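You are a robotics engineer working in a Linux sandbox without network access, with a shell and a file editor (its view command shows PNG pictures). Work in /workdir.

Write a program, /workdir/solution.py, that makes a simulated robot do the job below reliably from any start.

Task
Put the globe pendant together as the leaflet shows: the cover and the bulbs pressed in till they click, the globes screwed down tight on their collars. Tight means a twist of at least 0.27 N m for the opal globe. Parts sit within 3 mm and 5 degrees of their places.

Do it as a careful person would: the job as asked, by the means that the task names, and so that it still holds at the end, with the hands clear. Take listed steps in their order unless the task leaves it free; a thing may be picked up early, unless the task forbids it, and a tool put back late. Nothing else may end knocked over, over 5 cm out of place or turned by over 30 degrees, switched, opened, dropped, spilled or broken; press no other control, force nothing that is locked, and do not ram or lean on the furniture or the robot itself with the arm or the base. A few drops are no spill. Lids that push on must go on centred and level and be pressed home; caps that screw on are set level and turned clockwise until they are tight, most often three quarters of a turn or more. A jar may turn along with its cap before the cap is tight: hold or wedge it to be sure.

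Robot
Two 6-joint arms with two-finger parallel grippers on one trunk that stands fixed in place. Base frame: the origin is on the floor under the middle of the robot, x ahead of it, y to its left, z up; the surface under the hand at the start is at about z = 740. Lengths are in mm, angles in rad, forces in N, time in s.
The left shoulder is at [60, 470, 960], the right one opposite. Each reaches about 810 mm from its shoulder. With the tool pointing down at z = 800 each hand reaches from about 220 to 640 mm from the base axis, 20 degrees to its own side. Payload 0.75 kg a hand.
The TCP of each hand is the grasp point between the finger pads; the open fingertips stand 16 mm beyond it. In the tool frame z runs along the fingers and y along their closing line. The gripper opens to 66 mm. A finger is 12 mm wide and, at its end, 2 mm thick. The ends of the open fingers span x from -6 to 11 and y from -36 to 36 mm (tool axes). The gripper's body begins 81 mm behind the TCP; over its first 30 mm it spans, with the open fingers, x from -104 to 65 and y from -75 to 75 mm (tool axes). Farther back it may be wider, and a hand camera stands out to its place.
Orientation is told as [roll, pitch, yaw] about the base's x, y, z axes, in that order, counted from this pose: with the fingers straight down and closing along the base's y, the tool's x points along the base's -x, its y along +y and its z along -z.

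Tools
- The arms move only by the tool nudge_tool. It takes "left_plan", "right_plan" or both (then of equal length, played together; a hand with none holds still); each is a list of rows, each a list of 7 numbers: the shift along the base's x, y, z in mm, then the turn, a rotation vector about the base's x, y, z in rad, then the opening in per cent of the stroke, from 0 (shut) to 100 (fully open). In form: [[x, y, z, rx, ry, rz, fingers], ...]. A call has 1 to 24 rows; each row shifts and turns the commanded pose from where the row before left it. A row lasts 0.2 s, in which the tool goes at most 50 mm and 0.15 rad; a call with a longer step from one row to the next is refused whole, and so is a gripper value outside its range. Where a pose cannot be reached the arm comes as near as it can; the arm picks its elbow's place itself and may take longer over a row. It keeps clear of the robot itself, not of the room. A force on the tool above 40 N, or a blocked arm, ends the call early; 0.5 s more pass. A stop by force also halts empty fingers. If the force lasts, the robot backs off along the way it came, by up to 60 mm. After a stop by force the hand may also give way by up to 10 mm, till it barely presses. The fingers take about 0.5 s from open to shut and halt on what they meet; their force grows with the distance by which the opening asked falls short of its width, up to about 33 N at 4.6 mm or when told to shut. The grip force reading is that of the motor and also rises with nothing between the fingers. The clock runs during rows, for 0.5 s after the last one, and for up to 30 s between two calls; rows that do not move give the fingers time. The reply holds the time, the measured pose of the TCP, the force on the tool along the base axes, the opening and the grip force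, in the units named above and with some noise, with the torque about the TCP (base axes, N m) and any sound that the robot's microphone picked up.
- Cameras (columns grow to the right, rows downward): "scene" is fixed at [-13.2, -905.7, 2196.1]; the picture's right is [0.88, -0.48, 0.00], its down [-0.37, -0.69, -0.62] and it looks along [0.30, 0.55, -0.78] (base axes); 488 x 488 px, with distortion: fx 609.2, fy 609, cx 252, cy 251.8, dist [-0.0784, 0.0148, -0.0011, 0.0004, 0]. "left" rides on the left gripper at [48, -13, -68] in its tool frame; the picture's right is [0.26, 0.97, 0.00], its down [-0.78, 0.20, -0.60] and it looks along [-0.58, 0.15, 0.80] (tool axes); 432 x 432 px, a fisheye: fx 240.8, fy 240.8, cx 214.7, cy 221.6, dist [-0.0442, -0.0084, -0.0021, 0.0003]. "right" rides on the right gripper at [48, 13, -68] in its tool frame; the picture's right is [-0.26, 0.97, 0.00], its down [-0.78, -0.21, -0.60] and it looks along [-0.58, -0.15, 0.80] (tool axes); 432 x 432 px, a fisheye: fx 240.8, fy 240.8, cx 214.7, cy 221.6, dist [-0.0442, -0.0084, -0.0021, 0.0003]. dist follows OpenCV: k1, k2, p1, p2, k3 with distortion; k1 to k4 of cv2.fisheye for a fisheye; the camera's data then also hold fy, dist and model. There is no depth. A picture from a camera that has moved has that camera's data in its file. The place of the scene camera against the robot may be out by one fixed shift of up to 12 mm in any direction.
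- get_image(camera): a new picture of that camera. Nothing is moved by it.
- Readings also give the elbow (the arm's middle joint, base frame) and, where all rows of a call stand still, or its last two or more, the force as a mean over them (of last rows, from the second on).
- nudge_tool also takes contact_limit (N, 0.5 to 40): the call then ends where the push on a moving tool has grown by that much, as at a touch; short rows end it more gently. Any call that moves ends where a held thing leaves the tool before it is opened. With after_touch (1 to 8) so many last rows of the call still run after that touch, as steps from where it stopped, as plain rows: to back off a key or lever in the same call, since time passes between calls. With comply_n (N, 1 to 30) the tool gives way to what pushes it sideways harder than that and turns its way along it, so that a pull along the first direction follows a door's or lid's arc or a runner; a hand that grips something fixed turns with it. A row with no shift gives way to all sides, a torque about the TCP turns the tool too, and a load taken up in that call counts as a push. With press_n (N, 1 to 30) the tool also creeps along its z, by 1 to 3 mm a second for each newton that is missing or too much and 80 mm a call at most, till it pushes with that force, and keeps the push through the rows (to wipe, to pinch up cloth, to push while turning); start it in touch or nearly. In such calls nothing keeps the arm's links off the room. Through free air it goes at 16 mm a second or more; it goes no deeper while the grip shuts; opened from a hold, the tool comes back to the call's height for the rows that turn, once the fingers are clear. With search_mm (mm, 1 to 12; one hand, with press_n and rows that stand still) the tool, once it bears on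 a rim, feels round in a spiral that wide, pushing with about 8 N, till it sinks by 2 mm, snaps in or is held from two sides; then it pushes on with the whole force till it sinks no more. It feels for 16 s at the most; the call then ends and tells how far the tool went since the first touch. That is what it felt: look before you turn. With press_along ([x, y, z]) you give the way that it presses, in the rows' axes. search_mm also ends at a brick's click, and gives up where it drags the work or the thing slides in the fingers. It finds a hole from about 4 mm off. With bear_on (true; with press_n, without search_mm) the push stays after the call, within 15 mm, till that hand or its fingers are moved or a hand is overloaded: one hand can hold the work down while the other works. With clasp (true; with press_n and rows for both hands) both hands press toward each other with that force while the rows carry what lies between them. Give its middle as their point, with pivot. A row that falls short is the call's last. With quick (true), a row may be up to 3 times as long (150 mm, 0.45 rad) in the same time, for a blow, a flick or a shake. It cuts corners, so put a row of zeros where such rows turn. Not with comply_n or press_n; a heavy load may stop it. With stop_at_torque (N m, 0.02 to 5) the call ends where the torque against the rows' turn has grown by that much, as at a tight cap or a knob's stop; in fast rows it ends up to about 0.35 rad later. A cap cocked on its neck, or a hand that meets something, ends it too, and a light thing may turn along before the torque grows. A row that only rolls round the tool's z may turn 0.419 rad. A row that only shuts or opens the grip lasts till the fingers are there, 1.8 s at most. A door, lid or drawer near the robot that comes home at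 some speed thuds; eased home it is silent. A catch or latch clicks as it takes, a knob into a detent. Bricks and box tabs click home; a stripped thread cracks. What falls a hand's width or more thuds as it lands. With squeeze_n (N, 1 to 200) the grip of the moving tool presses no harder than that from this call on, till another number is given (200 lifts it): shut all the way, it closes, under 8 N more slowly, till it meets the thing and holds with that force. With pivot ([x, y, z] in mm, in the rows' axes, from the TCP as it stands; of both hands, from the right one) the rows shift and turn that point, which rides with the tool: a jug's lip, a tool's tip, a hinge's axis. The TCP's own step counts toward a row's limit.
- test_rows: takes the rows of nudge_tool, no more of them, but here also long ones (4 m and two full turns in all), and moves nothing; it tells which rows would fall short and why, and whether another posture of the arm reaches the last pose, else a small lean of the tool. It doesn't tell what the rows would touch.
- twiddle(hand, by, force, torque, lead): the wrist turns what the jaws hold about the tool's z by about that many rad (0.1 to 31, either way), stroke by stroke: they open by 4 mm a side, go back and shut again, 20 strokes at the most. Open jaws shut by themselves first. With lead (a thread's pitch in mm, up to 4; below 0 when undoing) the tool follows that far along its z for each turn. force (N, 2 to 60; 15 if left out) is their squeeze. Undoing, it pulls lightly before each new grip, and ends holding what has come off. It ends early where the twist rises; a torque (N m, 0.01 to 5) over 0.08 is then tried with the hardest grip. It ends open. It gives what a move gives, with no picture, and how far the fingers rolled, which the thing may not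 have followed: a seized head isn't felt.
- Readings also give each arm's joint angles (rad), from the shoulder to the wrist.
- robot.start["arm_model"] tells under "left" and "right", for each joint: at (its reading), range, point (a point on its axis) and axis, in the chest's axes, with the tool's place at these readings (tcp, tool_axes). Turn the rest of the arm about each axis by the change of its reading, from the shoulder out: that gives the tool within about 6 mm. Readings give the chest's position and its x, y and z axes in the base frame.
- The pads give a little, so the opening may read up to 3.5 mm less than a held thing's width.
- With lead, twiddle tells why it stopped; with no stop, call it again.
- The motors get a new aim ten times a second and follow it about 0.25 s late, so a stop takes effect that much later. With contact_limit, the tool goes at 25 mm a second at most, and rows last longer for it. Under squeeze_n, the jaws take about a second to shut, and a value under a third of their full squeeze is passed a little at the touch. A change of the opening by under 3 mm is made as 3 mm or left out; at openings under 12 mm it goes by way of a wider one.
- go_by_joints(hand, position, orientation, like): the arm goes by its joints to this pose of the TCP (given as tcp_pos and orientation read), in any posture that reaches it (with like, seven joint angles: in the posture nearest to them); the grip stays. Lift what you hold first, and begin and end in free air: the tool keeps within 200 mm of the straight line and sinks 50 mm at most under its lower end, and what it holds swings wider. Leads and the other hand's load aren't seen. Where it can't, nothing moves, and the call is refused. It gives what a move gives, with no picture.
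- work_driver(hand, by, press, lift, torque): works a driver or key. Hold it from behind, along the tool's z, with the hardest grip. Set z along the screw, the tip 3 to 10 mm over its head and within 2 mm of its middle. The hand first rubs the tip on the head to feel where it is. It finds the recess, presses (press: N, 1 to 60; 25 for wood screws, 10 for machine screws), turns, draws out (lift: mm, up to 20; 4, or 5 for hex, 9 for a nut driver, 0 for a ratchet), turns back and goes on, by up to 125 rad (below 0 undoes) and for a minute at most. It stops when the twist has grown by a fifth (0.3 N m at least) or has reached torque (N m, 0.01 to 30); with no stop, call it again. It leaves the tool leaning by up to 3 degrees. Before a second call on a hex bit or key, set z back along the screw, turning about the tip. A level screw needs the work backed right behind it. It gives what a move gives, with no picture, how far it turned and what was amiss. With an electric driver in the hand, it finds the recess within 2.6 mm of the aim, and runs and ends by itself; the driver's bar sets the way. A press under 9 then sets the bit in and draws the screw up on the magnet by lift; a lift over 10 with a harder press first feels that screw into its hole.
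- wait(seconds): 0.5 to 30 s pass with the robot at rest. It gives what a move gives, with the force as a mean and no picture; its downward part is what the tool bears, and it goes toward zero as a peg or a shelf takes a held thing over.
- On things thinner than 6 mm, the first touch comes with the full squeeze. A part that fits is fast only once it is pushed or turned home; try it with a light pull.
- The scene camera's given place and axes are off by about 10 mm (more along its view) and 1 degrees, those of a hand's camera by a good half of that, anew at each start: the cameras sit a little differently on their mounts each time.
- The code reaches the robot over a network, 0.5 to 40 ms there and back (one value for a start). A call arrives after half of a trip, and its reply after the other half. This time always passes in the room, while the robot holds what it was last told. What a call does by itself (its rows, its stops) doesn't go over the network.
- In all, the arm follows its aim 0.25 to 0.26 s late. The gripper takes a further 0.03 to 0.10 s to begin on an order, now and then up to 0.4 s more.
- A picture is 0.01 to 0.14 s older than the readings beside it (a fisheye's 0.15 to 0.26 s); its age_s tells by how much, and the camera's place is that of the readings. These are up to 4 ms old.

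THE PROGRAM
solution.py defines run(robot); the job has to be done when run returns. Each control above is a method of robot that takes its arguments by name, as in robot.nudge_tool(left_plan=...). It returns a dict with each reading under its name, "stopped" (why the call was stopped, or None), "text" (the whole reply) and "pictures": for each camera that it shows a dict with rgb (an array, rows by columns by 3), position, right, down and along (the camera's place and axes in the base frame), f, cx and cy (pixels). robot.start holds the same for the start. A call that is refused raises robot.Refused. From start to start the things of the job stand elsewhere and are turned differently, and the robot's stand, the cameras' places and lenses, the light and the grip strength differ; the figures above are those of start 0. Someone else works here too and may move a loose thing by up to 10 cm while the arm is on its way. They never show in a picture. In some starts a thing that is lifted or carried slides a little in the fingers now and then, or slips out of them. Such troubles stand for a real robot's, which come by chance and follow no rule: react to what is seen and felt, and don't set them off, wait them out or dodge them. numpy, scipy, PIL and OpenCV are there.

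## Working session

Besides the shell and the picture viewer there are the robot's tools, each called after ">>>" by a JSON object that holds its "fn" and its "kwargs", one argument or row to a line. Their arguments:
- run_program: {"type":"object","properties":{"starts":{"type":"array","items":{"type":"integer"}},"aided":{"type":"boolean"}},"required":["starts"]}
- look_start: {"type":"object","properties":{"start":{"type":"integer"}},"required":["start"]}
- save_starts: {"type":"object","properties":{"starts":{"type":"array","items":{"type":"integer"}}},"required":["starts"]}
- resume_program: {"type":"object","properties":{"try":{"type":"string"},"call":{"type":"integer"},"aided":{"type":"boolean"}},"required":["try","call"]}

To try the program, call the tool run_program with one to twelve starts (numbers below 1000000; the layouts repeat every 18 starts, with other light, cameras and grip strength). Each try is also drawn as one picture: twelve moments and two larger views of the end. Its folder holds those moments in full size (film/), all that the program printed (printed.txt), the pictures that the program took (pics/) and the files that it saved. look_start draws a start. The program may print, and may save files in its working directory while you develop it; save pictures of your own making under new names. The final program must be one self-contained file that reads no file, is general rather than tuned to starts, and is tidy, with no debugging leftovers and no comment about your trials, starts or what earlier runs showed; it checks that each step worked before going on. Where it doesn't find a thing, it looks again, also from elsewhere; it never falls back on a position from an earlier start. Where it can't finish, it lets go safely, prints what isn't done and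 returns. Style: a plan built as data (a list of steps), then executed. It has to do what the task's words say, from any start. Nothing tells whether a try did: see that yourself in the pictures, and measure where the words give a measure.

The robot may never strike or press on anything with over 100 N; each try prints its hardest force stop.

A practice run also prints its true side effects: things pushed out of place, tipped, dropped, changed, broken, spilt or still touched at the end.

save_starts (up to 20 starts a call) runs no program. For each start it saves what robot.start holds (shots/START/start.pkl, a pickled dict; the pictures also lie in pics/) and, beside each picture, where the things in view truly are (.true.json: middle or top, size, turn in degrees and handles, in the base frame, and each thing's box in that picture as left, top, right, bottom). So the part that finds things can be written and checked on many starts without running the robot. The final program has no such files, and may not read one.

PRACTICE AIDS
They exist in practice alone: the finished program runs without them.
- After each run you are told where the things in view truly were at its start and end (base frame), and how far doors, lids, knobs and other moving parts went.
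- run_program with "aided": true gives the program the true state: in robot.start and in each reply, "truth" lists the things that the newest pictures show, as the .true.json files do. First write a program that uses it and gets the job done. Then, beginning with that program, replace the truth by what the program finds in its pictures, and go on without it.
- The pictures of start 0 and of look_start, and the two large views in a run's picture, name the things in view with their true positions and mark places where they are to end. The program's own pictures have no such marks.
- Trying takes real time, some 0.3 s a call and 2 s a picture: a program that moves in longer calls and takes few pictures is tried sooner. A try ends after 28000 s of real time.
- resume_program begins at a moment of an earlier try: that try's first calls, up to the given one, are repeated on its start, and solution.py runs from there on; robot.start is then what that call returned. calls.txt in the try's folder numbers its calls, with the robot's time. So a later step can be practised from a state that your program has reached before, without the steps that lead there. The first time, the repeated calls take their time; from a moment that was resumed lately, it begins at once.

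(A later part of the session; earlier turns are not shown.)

```bash
cd /workdir && cat src/c_view.py src/d_arm.py
```

```text
# ---------------------------------------------------------------------------------------------------- pictures

def table_colour(picture):
    rgb = cv2.GaussianBlur(np.float32(picture["rgb"]), (0, 0), 1.5).reshape(-1, 3)
    rgb = rgb[rgb.mean(1) > 70]
    blue = rgb[:, 2] / (rgb[:, 0] + 1)
    return np.median(rgb[blue >= np.percentile(blue, 60)], 0)


class View:
    """A hand camera's picture, its lens and pose, and maps of how well each pixel fits each material."""
    leniency = 0.0  # how much more like the material than the thing itself its background may look

    def __init__(self, picture, arm):
        self.arm, self.q, self.width = arm, arm.q, arm.width
        self.focal = np.array([picture["f"], picture["fy"]])
        self.middle = np.array([picture["cx"], picture["cy"]])
        self.bend = np.r_[picture["dist"][::-1], 1]
        self.rgb = picture["rgb"]  # dev
        rgb = np.float32(picture["rgb"])
        ratio = np.log((cv2.GaussianBlur(rgb, (0, 0), 0.6) + 8) / (arm.table_colour + 8))
        warm, light = ratio[..., 0] - ratio[..., 2], ratio.mean(2)
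        lit, plain = ramp(light, -1.2, -0.8), ramp(np.abs(warm - 0.3), 0.28, 0.08)
        self.colour = rgb / arm.table_colour.mean()
        self.maps = {
            "table": ramp(warm, 0.18, 0.08) * lit,
            "thing": ramp(warm, 0.08, 0.28) * lit,
            "white": ramp(warm, 0.08, 0.22) * ramp(warm, 0.62, 0.46) * ramp(light, -0.9, -0.5),
            "brass": ramp(warm, 0.3, 0.55) * lit,
            "pale": 0.7 * light - 2.5 * np.abs(warm - 0.5),
            "dark": ramp(light, -0.3, -1.3),
            "shine": light + 0.6 * warm,
            "warm": 1.5 * warm,
            "plain": plain,
            "sooty": 0.7 * (plain - light),
        }
        rows, columns = np.indices(warm.shape)
        self.lens = np.float32(np.hypot(columns - self.middle[0], rows - self.middle[1]) < 0.95 * self.focal[0])
        self.locate()

    @property
    def eye(self):
        return self.pose[:3, 3]

    def altered(self, **changes):
        other = copy(self)
        vars(other).update(changes)
        return other

    def locate(self):
        """Take the camera's pose from what is now known of the arm, and blank out the fingers."""
        mount = self.arm.mount()
        self.pose = self.arm.pose_at(self.q) @ mount
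        clear = np.uint8(self.lens)
        levels = np.linspace(15.7, -78, 20)
        for side, pair in product((1, -1), zip(levels, levels[1:])):
            corners = self.project([p for z in pair for p in finger_section(z, self.width, side, 5)], mount)
            cv2.fillConvexPoly(clear, cv2.convexHull(np.int32(np.round(corners))), 0)
        self.clear = np.float32(cv2.erode(clear, np.ones((3, 3), np.uint8), borderValue=0))

    def spread(self, angle):
        """How far from the picture's middle, in focal lengths, a ray at this angle lands."""
        return angle * np.polyval(self.bend, angle * angle)

    def project(self, points, pose=None):
        pose = self.pose if pose is None else pose
        p = (np.asarray(points, float) - pose[:3, 3]) @ pose[:3, :3]
        off = np.maximum(np.hypot(p[..., 0], p[..., 1]), 1e-9)
        angle = np.minimum(np.arctan2(off, p[..., 2]), 1.6)
        return self.middle + self.focal * p[..., :2] * (self.spread(angle) / off)[..., None]

    def at_height(self, pixel, z):
        p = (pixel - self.middle) / self.focal
        angles = np.linspace(0, 1.5, 300)
        angle = np.interp(norm(p), self.spread(angles), angles)
        ray = self.pose[:3, :3] @ np.r_[unit(p) * np.sin(angle), np.cos(angle)]
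        return self.eye + ray * (z - self.eye[2]) / min(ray[2], -1e-3)

    @staticmethod
    def sample(image, pixels):
        p = np.float32(pixels)
        flat = p.reshape(-1, p.shape[-2] if p.ndim > 1 else 1, 2)
        return cv2.remap(image, flat, None, cv2.INTER_LINEAR).reshape(p.shape[:-1] + image.shape[2:])

    def shows(self, material, points):
        return self.sample(self.maps[material], self.project(points))

    def sees(self, points):
        return self.sample(self.clear, self.project(points)) > 0.99


class Fit:
    """The pose of an outline, fitted to the edges in pictures along with how far bright edges spill over.

    doubt is how far the pose may be from the guess (three shifts, three turns), reaches how many pixels wide each
    round looks for edges. seen is the share of the outline that is in view, support the share of that on an edge.
    """
    STEP = 0.5

    def __init__(self, views, outline, guess, doubt, reaches=(6, 3, 2), solids=None):
        self.outline, self.solids, self.pose = outline, solids, guess
        self.views = views  # dev
        leash, moved = np.maximum(np.r_[doubt, 0.25], 1e-5) ** -2.0, np.zeros(7)
        for reach in reaches:
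            self.marks = []  # dev
            rows = [self.search(view, reach) for view in views]
            miss, slopes, strength, shown = (np.concatenate(column) for column in zip(*rows))
            moved[6] = 0
            for width in np.geomspace(reach, max(0.6, reach / 4), 6):
                weight = strength / (1 + (miss / width) ** 2) ** 2
                firmness = slopes.T @ (slopes * weight[:, None]) + np.diag(leash)
                step = -np.linalg.solve(firmness, slopes.T @ (weight * miss) + leash * moved)
                moved, miss = moved + step, miss + slopes @ step
            self.pose = varied(guess, moved)
        self.place = self.pose[:3, 3]
        self.hits = int(np.sum((np.abs(miss) < 1.0) & (strength > 0.25)))
        self.seen = float(shown.mean())
        self.support = self.hits / max(shown.sum(), 1)
        self.sure = self.hits / (shown.sum() + 25)
        self.equations = np.column_stack([slopes[:, 6], slopes[:, :6], miss - moved[6] * slopes[:, 6]])
        self.equations *= np.sqrt(weight)[:, None]
        self.state, self.miss, self.firmness, self.bloom = shown * 1 + ((np.abs(miss) < 1.0) & (strength > 0.25)), miss, firmness, moved[6]  # dev

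    def search(self, view, reach):
        """For each point of the outline: how far it is off its edge, how that varies with the pose, the edge's
        strength, and whether it is in view."""
        curves = self.outline(apply(inverse(self.pose), view.eye))
        points = apply(self.pose, np.concatenate([curve for curve, _ in curves]))
        onward = np.concatenate([np.gradient(curve, axis=0) for curve, _ in curves]) @ self.pose[:3, :3].T
        materials = np.repeat([material for _, material in curves], [len(curve) for curve, _ in curves])
        pixels = view.project(points)
        self.marks.append(pixels)  # dev
        normals = unit((view.project(points + 0.01 * onward) - pixels)[:, ::-1] * [-1, 1])
        motions = np.array([*(np.broadcast_to(e, points.shape) for e in np.eye(3)),
                            *(np.cross(e, points - self.pose[:3, 3]) for e in np.eye(3))])
        slopes = np.sum((view.project(points + 1e-4 * motions) - pixels) * normals, 2) / 1e-4
        offsets = np.arange(-reach - 2.5, reach + 2.51, self.STEP)
        grid = pixels[:, None] + offsets[:, None] * normals[:, None]
        colour, clear = view.sample(view.colour, grid) ** 2.2, view.sample(view.clear, grid) > 0.99
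        inside = np.zeros(grid.shape[:2])
        for material in set(materials):
            inside[materials == material] = view.sample(view.maps[material], grid[materials == material])
        edge = norm(colour[:, 5:-3] - colour[:, 3:-5]) + 0.5 * norm(colour[:, 6:-2] - colour[:, 2:-6])
        contrast = edge / 2.2 / (colour[:, 4:-4].mean(2) + 0.01) ** 0.55
        proper = ramp(inside[:, :-8] - inside[:, 8:], -view.leniency, 0.35) * clear[:, :-8] * clear[:, 8:]
        score = (np.sqrt(contrast) * proper * np.exp(-0.5 * (offsets[4:-4] / (1.2 * reach)) ** 2))[:, 1:-1]
        score *= (edge[:, 1:-1] >= edge[:, :-2]) & (edge[:, 1:-1] > edge[:, 2:])
        n, k = np.arange(len(points)), score.argmax(1) + 1
        before, peak, after = edge[n, k - 1], edge[n, k], edge[n, k + 1]
        fine = np.clip(0.5 * (after - before) / np.maximum(2 * peak - before - after, 1e-6), -0.5, 0.5)
        shown = clear[:, len(offsets) // 2 - 4] & clear[:, len(offsets) // 2 + 4]
        if self.solids and shown.any():
            shown[shown] = ~self.solids(self.pose).hides(points[shown], view.eye)
        strength = ramp(contrast[n, k], 0.04, 0.25) * proper[n, k] * (score[n, k - 1] > 0) * shown
        spill = np.tanh(2 * np.log((colour[n, k].mean(1) + 0.01) / (colour[n, k + 8].mean(1) + 0.01)))
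        return -(offsets[k + 4] + fine * self.STEP), np.column_stack([*slopes, spill]), strength, shown
# -------------------------------------------------------------------------------------------------------- arms

STROKE = 66.0
FRICTION = 3.5  # N: what the force reading shows while a hand sinks through free air
TIP = np.array([3.0, 0, 10])
MOUNTS = {"left": frame([47.7, -12.7, -67.2], turn([-0.5438, -0.4183, 1.2641])),
          "right": frame([47.7, 12.7, -67.2], turn([-0.4485, -0.5822, 1.7592]))}


class Arm:
    """One arm, driven by where its tool truly is.

    errors holds the joints' offsets, the shoulder's shift, and the camera's shift and turn on its mount.
    Each joint's command leads the joint by its lag (friction holds it back by up to its play), by its sag under
    the arm's weight, and by the strain with which it exerts a load.
    """
    STIFFNESS = np.array([43, 265, 227, 78, 37, 10.4])
    PLAY = np.array([2.5, 11.5, 7.0, 3.0, 2.5, 2.5]) / 1000

    def __init__(self, robot, hand):
        self.robot, self.hand, self.side = robot, hand, SIDE[hand]
        self.chain = Chain(np.add(robot.start["chest position"], robot.start["arm_model"][hand]["point"][1]))
        self.table_colour = table_colour(robot.start["pictures"][hand])
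        self.errors = np.zeros(15)
        self.lag, self.strain = np.zeros(6), np.zeros(6)
        self.opening, self.held, self.way_out, self.heard = STROKE, None, [], ""
        self.read(robot.start)

    def read(self, reply):
        axes = Rotation.from_euler("xyz", reply[self.hand + "_orientation"]).as_matrix() @ tool_axes(0)
        coarse = np.delete(reply[self.hand + "_joint angles"], 2) * [-self.side, 1, 1, -self.side, 1, -self.side]
        fine = self.chain.joints(frame(reply[self.hand + "_tcp_pos"], axes))
        self.q = fine if np.abs(fine - coarse).max() < 0.1 else coarse
        self.width = reply[self.hand + "_width"]
        self.force, self.moment = np.array(reply[self.hand + "_force"]), np.array(reply[self.hand + "_moment"])
        self.heard += str(reply.get("heard") or "")
        if reply.get("heard"): note("HEARD", reply["heard"])  # dev

    def call(self, name, **arguments):
        try:
            return getattr(self.robot, name)(**arguments)
        except self.robot.Refused as refusal:
            raise Setback(f"{name} was refused: {refusal}") from refusal

    def look(self):
        self.read(self.call("wait", seconds=0.5))
        return View(self.call("get_image", camera=self.hand)["pictures"][self.hand], self)

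    def pose_at(self, q, errors=None):
        errors = self.errors if errors is None else errors
        return shifted(self.chain.pose(q + errors[:6]), errors[6:9])

    def mount(self):
        return varied(MOUNTS[self.hand], self.errors[9:])

    @property
    def pose(self):
        return self.pose_at(self.q)

    @property
    def has_clicked(self):
        return self.heard.rfind("snap") > self.heard.rfind("pop")

    def joints(self, pose):
        return self.chain.joints(shifted(pose, -self.errors[6:9])) - self.errors[:6]

    def jacobian(self, q, point):
        """How a point of the tool shifts, and the tool turns, with each joint."""
        elbow, wrist, axes, tool = self.chain.links(q + self.errors[:6])
        pivots = np.array([self.chain.shoulder, self.chain.shoulder, elbow, wrist, wrist, wrist])
        return np.vstack([np.cross(axes, apply(tool, point) - pivots).T, axes.T])

    def bend(self, q, force, point):
        """How far the commands must lead the soft joints to exert a force at a point of the tool."""
        return self.jacobian(q, point)[:3].T @ force / 1000 / self.STIFFNESS

    def sag(self, q):
        elbow = -5 * Chain.UPPER * np.sin(q[1] + Chain.KINK) * np.eye(6)[1] / 1000 / self.STIFFNESS
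        return elbow + self.bend(q, 9.6 * UP, [0, 0, 13.5 - Chain.HAND])

    def nudge(self, steps, **options):
        """Take steps from the commanded pose, in as many rows and calls as they need."""
        counts = [int(max(norm(step[:3]) / 49, norm(step[3:]) / 0.147)) + 1 for step in steps]
        rows = [[*np.divide(step, count), 100 * self.opening / STROKE]
                for step, count in zip(steps, counts) for _ in range(count)]
        for part in np.array_split(rows, -(-len(rows) // 24)):
            reply = self.call("nudge_tool", **{self.hand + "_plan": part.tolist()}, **options)
            self.read(reply)
            if reply["stopped"] or options:
                self.lag, self.strain = np.zeros(6), np.zeros(6)
            if reply["stopped"] and not options:
                raise Setback(f"the {self.hand} arm was {reply['stopped']}")

    def follow(self, path, speed=190.0, force=np.zeros(3), point=TIP):
        """Go through joint angles that lie close together, easing in and out; end with a force on the point."""
        path = np.array([self.q, *path])
        poses = self.chain.pose(path)
        legs = [max(apart(a, b), 1e-6) for a, b in zip(poses, poses[1:])]
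        way = np.r_[0, np.cumsum(np.maximum(legs, 130 * np.abs(np.diff(path, axis=0)).max(1)))]
        strain = self.bend(path[-1], force, point)
        winding = apart(*self.chain.pose(self.q + [self.strain, strain]))
        strides = np.zeros(0)
        while strides.sum() < way[-1] + 0.5 * winding:
            k = np.arange(len(strides) + 1)
            strides = np.minimum(0.2 * speed, np.minimum(10 + 12 * k, 3 + 8 * k[::-1] ** 1.5))
        shares = np.r_[0, np.cumsum(strides)] / strides.sum()
        steps = np.stack([np.interp(shares * way[-1], way, joint) for joint in path.T], 1)
        aims = [self.q + self.sag(self.q) + self.lag * self.PLAY + self.strain]
        for before, step, share in zip(steps, steps[1:], shares[1:]):
            self.lag = np.where(np.abs(step - before) > 0.0004, np.sign(step - before), self.lag)
            aims.append(step + self.sag(step) + self.lag * self.PLAY + (1 - share) * self.strain + share * strain)
        poses = self.chain.pose(np.array(aims))
        self.nudge([change(a, b) for a, b in zip(poses, poses[1:])])
        self.strain = strain + (path[-1] - self.q) * force.any()

    def track(self, *poses):
        """Joint angles along straight lines through poses of the tool."""
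        steps = []
        for a, b in zip(poses, poses[1:]):
            count = int(apart(a, b) / 10) + 1
            steps += [between(a, b, (k + 1) / count) for k in range(count)]
        return self.joints(np.array(steps))

    def glide(self, *poses, **manner):
        return self.follow(self.track(self.pose, *poses), **manner)

    def miss(self, goal, point=TIP):
        return np.r_[apply(goal, point) - apply(self.pose, point), turn_of(goal @ inverse(self.pose))]

    def creep(self, across, drop, point):
        """Take a short step without turning, with the waist's play taken up; tell by how much it fell short."""
        q, step = self.q, np.r_[across, -drop]
        waist, lag = self.jacobian(q, [0, 0, -Chain.HAND])[:3, 0], self.lag[0]
        way = np.sign(step @ waist) if abs(step @ unit(waist)) > 0.28 else lag
        self.nudge([[*(step + 0.8 * self.PLAY[0] * (way - lag) * waist), 0, 0, 0]])
        self.lag = np.r_[way, np.where(np.abs(self.q - q) > 0.004, np.sign(self.q - q), self.lag)[1:]]
        return step + self.miss(self.pose_at(q), point)[:3]

    def give(self, point):
        """How far the tool yields to a load of one newton."""
        return self.jacobian(self.q, point)[2] @ self.bend(self.q, UP, point)

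    def lower(self, goal, point=TIP, gate=0.0, across=1.0, way=UP):
        """Creep down along a way to a pose, or till something holds the hand up; tell how far is left.

        At the gate's height over the pose the hand lingers till it is no more than so far off to the side.
        It never rises, for friction makes the tool stray whenever the joints turn back.
        """
        for _ in range(40):
            miss = self.miss(goal, point)[:3]
            aside, left = (miss - way * miss[2] / way[2])[:2], -miss[2]
            if norm(aside) > across and gate - 1.5 < left < gate + 3:
                across, drop = across + 0.15, max(0.6 * (left - gate), 0.3)
            elif left > 0.5 and (left > gate or norm(aside) < across + 4.5):
                drop = min(0.6 * (left + self.give(point)), 4)
            else:
                break
            short = self.creep(0.6 * np.clip(aside, -5, 5) - drop * way[:2] / way[2], drop, point)
            note("   lower", self.miss(goal, point)[:3], self.force, "%.1f" % drop)  # dev
            if self.force[2] > FRICTION + 2.5 and -short[2] > 0.3 * drop:
                break
        return -self.miss(goal, point)[2]

    def bear(self, q, force, point):
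        """Stay at these joint angles and exert a force at a point of the tool."""
        aim = q + self.bend(q, force, point)
        a, b = self.chain.pose(self.sag(self.q) + self.lag * self.PLAY + [self.q + self.strain, aim])
        self.nudge([change(a, b) / 3] * 3)
        self.strain = aim - self.q

    def relax(self):
        """Stop pressing on whatever the hand bears on."""
        if self.strain.any():
            self.glide(self.pose, speed=50)
        for _ in range(5):
            if self.force[2] > FRICTION:
                self.creep((0, 0), -0.6 * min(self.force[2] - 1, 8) * self.give(TIP), TIP)

    def grip(self, opening):
        self.opening = float(np.clip(opening, 0, STROKE))
        self.nudge([[0] * 6])

    def spans(self, kind):
        return any(-6 < self.width - width < 2 for width in WIDTHS[kind])

    def feel_about(self, reach):
        """Rub what is held round on a rim till it sinks in."""
        self.nudge([[0] * 6] * 2, press_n=8, search_mm=reach, press_along=[0, 0, -1])
```

```bash
cd /workdir && cat src/e_find.py src/f_world.py src/g_close.py
```

```text
# ---------------------------------------------------------------------------------------------- finding things

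CELL, CORNER, CELLS = 2.5, np.array([140.0, -720.0]), (290, 590)


def table_grid(height):
    """Points over the whole table, rows along x and columns along y."""
    return np.dstack([np.moveaxis(np.indices(CELLS), 0, -1) * CELL + CORNER, np.full(CELLS, TABLE + height)])


def mean_over(image, reach, region):
    """Each cell's mean over a region round it, given as a test of the offsets x and y."""
    count = int(reach / CELL) + 1
    kernel = np.float32(region(*np.mgrid[-count:count + 1, -count:count + 1] * CELL))
    return cv2.filter2D(np.float32(image), -1, kernel / kernel.sum())


def ring_mean(image, inner, outer):
    return mean_over(image, outer, lambda x, y: (np.hypot(x, y) >= inner) & (np.hypot(x, y) <= outer))


def peaks(score, least, spacing):
    tops = (score >= cv2.dilate(score, np.ones((spacing, spacing), np.uint8))) & (score > least)
    kept = []
    for cell in sorted(map(tuple, np.argwhere(tops)), key=lambda cell: -score[cell]):
        if all(norm(np.subtract(cell, other)) > spacing / 2 for other in kept):
            kept.append(cell)
    return kept


def doubts(across, height, tilt_by=0.0, spin_by=0.0):
    return np.array([across, across, height, tilt_by * DEG, tilt_by * DEG, spin_by * DEG])


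def spot_collars(view):
    grid = table_grid(9)
    brass = view.sample(view.maps["brass"] * view.clear, view.project(grid))
    score = ring_mean(brass, 13, 19) - np.maximum(0.7 * ring_mean(brass, 0, 6), ring_mean(brass, 26, 31))
    for cell in peaks(score, 0.35, 13)[:10]:
        yield Fit([view], collar_outline, frame(grid[cell] - 4.5 * UP), doubts(30, 30), (3, 2, 1.5))


def spot_globes(view):
    depth = cv2.distanceTransform(np.uint8(view.maps["white"] * view.clear > 0.5), cv2.DIST_L2, 5)
    for cell in peaks(depth, 6, 13)[:40]:
        guess = view.at_height(cell[::-1], TABLE + FOOT["globe"])
        radius = view.focal[0] * 30 / norm(guess - view.eye)
        if 0.55 < depth[cell] / radius < 1.3 and radius > 10:
            yield Fit([view], globe_outline, frame(guess), doubts(40, 40), (int(radius / 2), 4, 2, 1.5))


class Sighting:
    """What one picture tells of a thing: its pose before the camera, and how firmly the edges hold it there."""

    def __init__(self, kind, view, fit):
        self.kind, self.view, self.pose = kind, view, inverse(view.pose) @ fit.pose
        root = np.linalg.qr(np.vstack([fit.equations * (20 / fit.hits) ** 0.25, np.diag([2.5] + [0] * 7)]), "r")
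        self.firmness, self.rest = root[1:7, 1:7] @ np.kron(np.eye(2), view.pose[:3, :3]), root[1:7, 7]

    @property
    def place(self):
        return (self.view.pose @ self.pose)[:3, 3]


def sightings_in(view):
    found = []
    for kind, spot in (("collar", spot_collars), ("globe", spot_globes)):
        for fit in spot(view):
            if (fit.support > 0.7 and fit.seen > 0.7 and abs(fit.place[2] - TABLE - FOOT[kind]) < 70
                    and all(norm(fit.place - other.place) > 25 for other in found)):
                found.append(Sighting(kind, view, fit))
    return found


def clusters(sightings, radius):
    groups, rest = [], list(sightings)
    while rest:
        places, kinds = np.array([s.place for s in rest]), np.array([s.kind for s in rest])
        close = (norm((places - places[:, None])[..., :2]) < radius) & (kinds == kinds[:, None])
        groups.append([s for s, member in zip(rest, close[close.sum(1).argmax()]) if member])
        rest = [s for s in rest if s not in groups[-1]]
    return groups


def calibrate_mount(arm, views):
    """Find how the camera sits on the hand from how it sees the open fingers."""
    nominal = MOUNTS[arm.hand]
    views = [view.altered(pose=nominal, clear=view.lens, maps={"dark": ramp(view.maps["dark"], 0, 0.25)})
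             for view in views if view.arm is arm]
    best = max((Fit(views, lambda eye: fingers_outline(eye, views[0].width), frame([0, y, z]), doubts(8, 8, 0.4, 0.4),
                    (25, 12, 6, 3, 2)) for y, z in product((-7, 0, 7), repeat=2)), key=lambda fit: fit.support)
    if best.support < 0.6:
        raise Setback(f"the {arm.hand} camera does not show the fingers")
    arm.errors[9:] = change(nominal, inverse(best.pose) @ nominal)


def calibrate_joints(arms, views, groups):
    """Find the errors of both arms with which the sightings of each thing agree."""
    sightings = [s for group in groups for s in group]
    group_of = np.repeat(np.arange(len(groups)), [len(group) for group in groups])
    seen, firmness, rest, q = (np.array(column) for column in
                               zip(*[(s.pose, s.firmness, s.rest, s.view.q) for s in sightings]))
    owners = [np.array([s.view.arm is arm for s in sightings]) for arm in arms]
    heights = np.array([TABLE + FOOT.get(group[0].kind, 0) for group in groups])
    leeway = np.array([1.5 if group[0].kind == "globe" else 0.3 for group in groups])
    usual = np.tile(np.r_[np.array([1, 0.5, 0.5, 2.5, 1.5, 3]) * DEG, 4.5, 4.5, 3], 2)
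    first = np.array([[*np.median([s.place for s in group], 0), bearing((group[0].view.pose @ group[0].pose)[:, 0])]
                      for group in groups])

    def misfit(x):
        things, expected = x[18:].reshape(-1, 4), np.zeros_like(seen)
        poses = frame(things[:, :3], rot(2, things[:, 3]))[group_of]
        for arm, own, errors in zip(arms, owners, (x[:18] * usual).reshape(2, 9)):
            expected[own] = inverse(arm.pose_at(q[own], errors) @ arm.mount()) @ poses[own]
        twist = expected @ inverse(seen)
        off = np.column_stack([(expected - seen)[:, :3, 3],
                               (twist[:, [2, 0, 1], [1, 2, 0]] - twist[:, [1, 2, 0], [2, 0, 1]]) / 2])
        return np.r_[(np.einsum("nij,nj->ni", firmness, off) + rest).ravel(), (things[:, 2] - heights) / leeway,
                     things[:, 3] - first[:, 3], np.repeat(x[:18] / 4, 16)]

    guess = np.r_[np.ravel([arm.errors[:9] for arm in arms]) / usual, first.ravel()]
    for loss, scale in (("soft_l1", 2.0), ("cauchy", 2.0)):
        guess = least_squares(misfit, guess, loss=loss, f_scale=scale, x_scale="jac", max_nfev=40).x
    for arm, errors in zip(arms, (guess[:18] * usual).reshape(2, 9)):
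        arm.errors[:9] = errors
    for view in views:
        view.locate()
    note("bundle", len(seen), np.median(norm(misfit(guess)[:6 * len(seen)].reshape(-1, 6))).round(2))  # dev
    return [Thing(group[0].kind, frame(x[:3], rot(2, x[3]))) for group, x in zip(groups, guess[18:].reshape(-1, 4))]
def from_above(views, height, image_of):
    """The pictures laid over each other as a map of the table, sharp for what lies at this height."""
    coarse, total, weights = cv2.resize(table_grid(height), None, fx=0.2, fy=0.2), 0, 1e-6
    for view in views:
        fine = cv2.resize(np.float32(np.dstack([view.project(coarse), 300 / norm(coarse - view.eye)])), CELLS[::-1])
        weight = np.atleast_3d(view.sample(view.clear, fine[..., :2]) * fine[..., 2] ** 2)
        total, weights = total + weight * np.atleast_3d(view.sample(image_of(view), fine[..., :2])), weights + weight
    return np.squeeze(total / weights)


def slab_score(image, solid, spin):
    """How much an oblong of the solid's size stands out from its surroundings."""
    (a, b), c, s = solid[3:5], np.cos(spin), np.sin(spin)

    def band(low, high):
        return mean_over(image, np.hypot(a, b) + 20, lambda x, y: np.abs(
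            np.maximum(np.abs(c * x + s * y) - a, np.abs(c * y - s * x) - b) - (low + high) / 2) < (high - low) / 2)

    return np.minimum(band(-a, 0), band(-12, 0)) - band(4, 16)


def fit_thing(thing, others, views, doubt, reaches=(6, 3, 2), outline=None):
    """Fit a thing's outline, leaving out what it or other things hide."""
    others = [other for other in others if other is not thing]
    return Fit(views, outline or OUTLINES[thing.kind], thing.pose, doubt, reaches,
               lambda pose: Solids([*others, Thing(thing.kind, pose)]))


def calibrate(arms, views):
    """First by the round parts, which show in single pictures, then by these and the slabs together."""
    for arm in arms:
        calibrate_mount(arm, views)
    for view in views:
        view.locate()
    sightings = [sighting for view in views for sighting in sightings_in(view)]
    for radius in (35, 20):
        groups = [group for group in clusters(sightings, radius) if len(group) > 1]
        if len(groups) < 3:
            raise Setback("too few parts were seen")
        things = calibrate_joints(arms, views, groups)
    things += World().find_slabs(views)
    for _ in range(2):
        groups = []
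        for thing in things:
            fits = [(view, fit_thing(thing, things, [view], doubts(5, 5, 0.5, 0.5), (8, 4, 2, 1.5)))
                    for view in views if norm(view.eye - thing.place) < 600]
            groups.append([Sighting(thing.kind, view, fit) for view, fit in fits if fit.sure > 0.5])
        things = calibrate_joints(arms, views, [group for group in groups if group])


def likely_places(views, kind, solids):
    """Where the map of the table shows a patch of about the part's size and colour."""
    heights = {"globe": (34, 48), "collar": (9, 25), "cover": (16, 34), "bulb": range(10, 60, 8)}[kind]
    scores = []
    for height in heights:
        if kind == "bulb":
            image = from_above(views, height, lambda view: np.dstack([view.colour, view.maps["thing"]]))
            core = ring_mean(image, 0, 5)
            score = 1.5 * core[..., 3] ** 3 * norm(core - ring_mean(image, 10, 15))
        elif kind == "collar":
            image = from_above(views, height, lambda view: view.maps["brass"])
            score = ring_mean(image, 13, 19) - ring_mean(image, 25, 30)
        else:
            material, size = {"globe": ("white", 28), "cover": ("dark", 20)}[kind]
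            image = from_above(views, height, lambda view: view.maps[material])
            score = ring_mean(image, 0, size) - 1.5 * ring_mean(image, size + 10, size + 18)
        likely = score >= min(0.15, score.max())
        score[likely] *= solids.gap(table_grid(height)[likely]) > 5
        scores.append(score)
    scores = np.dstack(scores)
    return [np.r_[CORNER + np.multiply(cell, CELL), TABLE + heights[scores[cell].argmax()]]
            for cell in peaks(scores.max(2), 0.15, 9)[:16 if kind == "bulb" else 8]]


# The ways in which a part can lie: its axes and the height of its middle.
RESTS = {"cover": [(np.eye(3), 10), (rot(0, np.pi / 2), 18), (rot(1, np.pi / 2), 23)], "collar": [(np.eye(3), 4.5)],
         "bulb": [(np.eye(3), 21), (rot(0, np.pi / 2), 7.5)], "globe": [(np.eye(3), 34)]}
SEATS = {"cover": np.array([[0, 0, 26.0]]), "collar": SOCKETS - 12.5 * UP, "bulb": SOCKETS + 12 * UP,
         "globe": SOCKETS + 26 * UP}


class World:
    """What is known of the table: the canopy and the parts fitted to it, the holders and the loose parts.

    fitted tells for each filled seat, given by the part's kind and the seat's number, how high the part stands over it.
    """

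    def __init__(self):
        self.canopy, self.holders, self.loose, self.fitted = None, [], [], {}
        self.bare, self.usable = np.zeros(CELLS), np.zeros(CELLS)

    def seat(self, kind, number):
        return self.canopy.pose @ frame(SEATS[kind][number])

    def vacant(self, kind):
        return [number for number in range(len(SEATS[kind])) if (kind, number) not in self.fitted]

    def things(self, but=None):
        fitted = [Thing(key[0], shifted(self.seat(*key), rise * UP)) for key, rise in self.fitted.items() if key != but]
        return [thing for thing in [self.canopy, *self.holders, *self.loose, *fitted] if thing and thing is not but]

    def without(self, parts):
        other = copy(self)
        other.loose = [part for part in self.loose if part not in parts]
        return other

    def reserving(self, places, radius):
        """This world with the table round some places kept free."""
        other, free = copy(self), np.ones(CELLS, np.uint8)
        free[tuple(np.clip(np.int32((np.array(places)[:, :2] - CORNER) / CELL), 0, np.subtract(CELLS, 1)).T)] = 0
        other.usable = np.minimum(self.usable, CELL * cv2.distanceTransform(free, cv2.DIST_L2, 5) - radius)
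        return other

    def ground(self, place, but=None, radius=3.0):
        """The height of what a foot of this radius would stand on under the place."""
        heights = np.arange(TABLE, max(place[2], TABLE + 1), 0.5)
        points = arc(place * LEVEL, *square_to(UP), radius) + heights[:, None, None] * UP
        return heights[Solids(self.things(but)).gap(points).min(1) < 0.25].max(initial=TABLE)

    def at_rest(self, part, pose):
        """A part's measured pose, set upright and onto its ground if it nearly is so."""
        if tilt(pose) > 7 * DEG:
            return pose
        pose = frame(pose[:3, 3], swing(pose[:3, 2], UP) @ pose[:3, :3])
        foot = pose[:3, 3] - FOOT[part.kind] * UP
        drop = min((foot[2] - self.ground(foot + 4 * UP, part, radius) for radius in (1, 5, 14)), key=abs)
        return shifted(pose, -drop * UP) if abs(drop) < 3 else pose

    def fit_canopy(self, views, guess, doubt, reaches, others=()):
        """Fit the canopy's outline together with those of the parts on it."""
        parts = [Thing("canopy", np.eye(4))] + [Thing(kind, frame(SEATS[kind][number] + rise * UP))
                                                for (kind, number), rise in self.fitted.items()]

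        def outline(eye):
            return [(curve + part.place, material)
                    for part in parts for curve, material in MOUNTED[part.kind](eye - part.place)]

        return Fit(views, outline, guess, doubt, reaches,
                   lambda pose: Solids([*others, *(Thing(part.kind, pose @ part.pose) for part in parts)]))

    def fit_slab(self, kind, views, guess):
        if kind != "canopy":
            return fit_thing(Thing(kind, guess), [], views, doubts(10, 0, 0, 5), (8, 4, 2))
        if self.canopy and guess[:, 0] @ self.canopy.pose[:, 0] < 0:
            guess = guess @ frame(axes=rot(2, np.pi))
        return self.fit_canopy(views, guess, doubts(10, 0, 0, 5), (8, 4, 2))

    def find_slabs(self, views):
        """The canopy, then the holders."""
        image, slabs = from_above(views, 16, lambda view: view.maps["brass"]), []
        grid, spins = table_grid(0), np.arange(0, 180, 6) * DEG
        for kind in ("canopy", "globe holder", "bulb holder"):
            scores = np.dstack([slab_score(image, SOLIDS[kind][0], spin) for spin in spins])
            guesses = [frame(grid[cell], rot(2, spins[scores[cell].argmax()]))
                       for cell in peaks(scores.max(2), 0.15, 15)[:4]]
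            guesses += [thing.pose for thing in self.things() if thing.kind == kind]
            best = max((self.fit_slab(kind, views, guess) for guess in guesses), key=lambda fit: fit.sure, default=None)
            if best and best.sure > 0.35:
                slabs.append(Thing(kind, best.pose, best.sure))
            elif kind == "canopy":
                raise Setback("the canopy was not found")
        return slabs

    def read(self, views):
        (self.canopy, *self.holders), self.loose = self.find_slabs(views), []
        self.bare = from_above(views, 0, lambda view: view.maps["table"])
        groups = clusters([sighting for view in views for sighting in sightings_in(view)], 18)
        for kind in ("globe", "cover", "collar", "bulb"):
            if self.vacant(kind):
                places = [np.median([s.place for s in group], 0) for group in groups if group[0].kind == kind]
                self.find_parts(views, kind, places + likely_places(views, kind, Solids(self.things())))
        explained = np.array([Solids(self.things()).gap(rows) < 25 for rows in np.split(table_grid(10), 10)])
        self.usable = CELL * cv2.distanceTransform(np.uint8((self.bare > 0.5) | np.vstack(explained)), cv2.DIST_L2, 5)

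    def has_changed(self, view, place, also=()):
        """Whether a picture shows something round a place where the table should be bare."""
        grid = table_grid(0)
        points = grid[(norm((grid - place)[..., :2]) < 75) & (self.bare > 0.85)]
        points = points[view.sees(points) & (view.shows("thing", points) > 0.7)] if len(points) else points
        return len(points) and np.sum(~Solids([*self.things(), *also]).hides(points, view.eye, 6)) * CELL ** 2 > 250

    def ways_to_lie(self, kind, place):
        ground, poses = self.ground(place), []
        for number, (axes, height) in enumerate(RESTS[kind]):
            for spin in np.arange(0, 180 if kind == "cover" else 360 if number else 1, 22.5) * DEG:
                poses.append(frame([*place[:2], ground + height], rot(2, spin) @ axes))
        return poses

    def find_parts(self, views, kind, places):
        doubt = doubts(8, 4, *{"cover": (2, 15), "collar": (3, 0), "bulb": (3, 12), "globe": (0, 0)}[kind])
        fits = []
        for poses in (self.ways_to_lie(kind, place) for place in places):
            place = poses[0][:3, 3]
            near = sorted((view for view in views if view.sees(place)), key=lambda view: norm(view.eye - place))
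            if kind != "cover":
                near = [view for view in near if view.shows("dark", arc(place, *square_to(UP), 15)).mean() < 0.5]
            if len(near) > 1:
                rough = max((Fit(near[:4], OUTLINES[kind], pose, doubt, (6, 3, 2)) for pose in poses),
                            key=lambda fit: fit.sure)
                fit = fit_thing(Thing(kind, rough.pose), self.things(), near[:7], doubt, (4, 2, 1.5))
                around = (arc(fit.place, *square_to(UP), 55)[:, :2] - CORNER) / CELL
                fit.sure *= 0.7 + 0.3 * ramp(View.sample(self.bare, around[:, ::-1]).mean(), 0.1, 0.35)
                fits.append(fit)
        self.spare = getattr(self, "spare", {}) | {kind: []}  # dev
        for fit in sorted(fits, key=lambda fit: -fit.sure):
            core = apply(fit.pose, np.outer([-10, 0, 10, 18] if kind == "bulb" else [0], UP))
            if fit.sure > 0.4 and Solids(self.things()).gap(core).min() > 0.5:
                if sum(part.kind == kind for part in self.loose) < len(self.vacant(kind)):
                    self.loose.append(Thing(kind, self.at_rest(Thing(kind, fit.pose), fit.pose), fit.sure))
                else:  # dev
                    self.spare[kind].append((round(float(fit.sure), 2), fit.place.round().tolist()))  # dev
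# ------------------------------------------------------------------------------------------ parts from close by

def evidence(view, solids, material, points):
    """What a picture shows at some points, and whether it can see them."""
    return view.shows(material, points), view.sees(points) & ~solids.hides(points, view.eye)


def orient_bulb(pose, views, solids):
    """Which end has the white band, where the chips run, and which way the flat base stands; and how clear that is."""
    def contrast(material, first, second):
        total = 0.0
        for view in views:
            values, seen = evidence(view, solids, material, apply(pose, [*first, *second]))
            total += np.mean(np.subtract(*np.split(values, 2)) * np.logical_and(*np.split(seen, 2)))
        return total

    if tilt(pose) > 45 * DEG and contrast("plain", [15 * UP, 17 * UP], [-7 * UP, -9 * UP]) > 0:
        pose = pose @ frame(8 * UP, rot(0, np.pi))
    angles, wave = np.arange(0, 360, 5) * DEG, 0
    for view, z in product(views, CHIPS):
        outs = rot(2, angles)[..., 0]
        points = apply(pose, 7.6 * outs + z * UP)
        values, seen = evidence(view, solids, "warm", points)
        square = ramp(np.sum(outs @ pose[:3, :3].T * unit(view.eye - points), 1), 0.2, 0.45)
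        wave += np.sum(ramp(values, 1.1, 2.2) * seen * square * np.exp(4j * angles))
    pose = pose @ frame(axes=rot(2, np.angle(wave) / 4))
    ends = np.array([[x, 0, z] for x in (-4.7, 4.7) for z in (-20.3, -19, -17.5)])
    lead = contrast("plain", ends, ends[:, [1, 0, 2]])
    return pose @ frame(axes=rot(2, (lead < 0) * np.pi / 2)), abs(lead) / 0.5


def orient_globe(pose, views, solids):
    """Where on a globe the pictures agree on brass that is not just background; and how clear that is."""
    heights = np.linspace(-1, 1, 1500)
    ways = rot(2, 2.39996 * np.arange(1500))[..., 0] * np.sqrt(1 - heights[:, None] ** 2) + np.outer(heights, UP)
    centre, votes = pose[:3, 3], np.zeros(len(ways))
    for view in views:
        eye, points = view.eye - centre, centre + 34.3 * ways
        warmth, seen = evidence(view, solids, "warm", points)
        across = ways - np.outer(ways @ unit(eye), unit(eye))
        unlike = sum(np.abs(view.shows(m, points) - view.shows(m, centre + 42 * unit(across))) for m in ("warm", "shine"))
        vote = np.where(norm(np.cross(unit(points - view.eye), eye)) < 30, 3 * ramp(warmth, 0.75, 1.15) - 2,
                        (1.5 + 1.5 * ramp(unlike, 0.2, 0.6)) * ramp(warmth, 0.45, 0.85) - 2)
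        votes += vote * seen * beside_globe(33 * ways, eye) * 150 / norm(eye)
    angles = np.arccos(np.clip(ways @ ways.T, -1, 1)) / DEG
    score = (ramp(angles, 27, 22) * (0.3 + 0.7 * ramp(angles, 10, 16))) @ votes
    air_under_it = min(solids.gap(centre - 27 * UP), centre[2] - 27 - TABLE)
    on_a_peg = solids.gap(np.r_[centre[:2], TABLE + 22]) < 0
    score[0] += 200 if on_a_peg else 5 + np.clip(15 * (air_under_it - 3.3), -60, 60)
    score[1:][heights[1:] < -0.55] = -np.inf  # at rest a globe stands on its neck or lies on its side
    best = score.argmax()
    return frame(centre, axes_along(-ways[best])), (score[best] - score[angles[best] > 30].max()) / 5


def study(part, things, views):
    """A bulb's or globe's whole pose from several pictures, and how clear it is: 1 is clear enough."""
    doubt = doubts(4, 2, 3, 10) if part.kind == "bulb" else doubts(4, 3)
    views = [view.altered(leniency=float(part.kind == "bulb")) for view in views]
    fits = [(view, fit_thing(part, things, [view], doubt, (8, 5, 3, 2))) for view in views]
    fits = [(view, fit) for view, fit in fits if fit.sure > 0.3]
    if not fits:
        raise Setback(f"a {part.kind} is no longer where it was")
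    place = np.average([fit.place for _, fit in fits], 0, [norm(view.eye - fit.place) ** -3 for view, fit in fits])
    views = [view.altered(pose=shifted(view.pose, place - fit.place)) for view, fit in fits]
    others = [thing for thing in things if thing is not part]
    pose = fit_thing(Thing(part.kind, frame(place, part.pose[:3, :3])), others, views, doubt).pose
    pose, clearness = {"bulb": orient_bulb, "globe": orient_globe}[part.kind](pose, views, Solids(others))
    fit = fit_thing(Thing(part.kind, pose), others, views, doubts(2, 2, 6, 6), (4, 3, 2), DETAILS[part.kind])
    study.fit = fit  # dev
    return fit.pose, clearness
```

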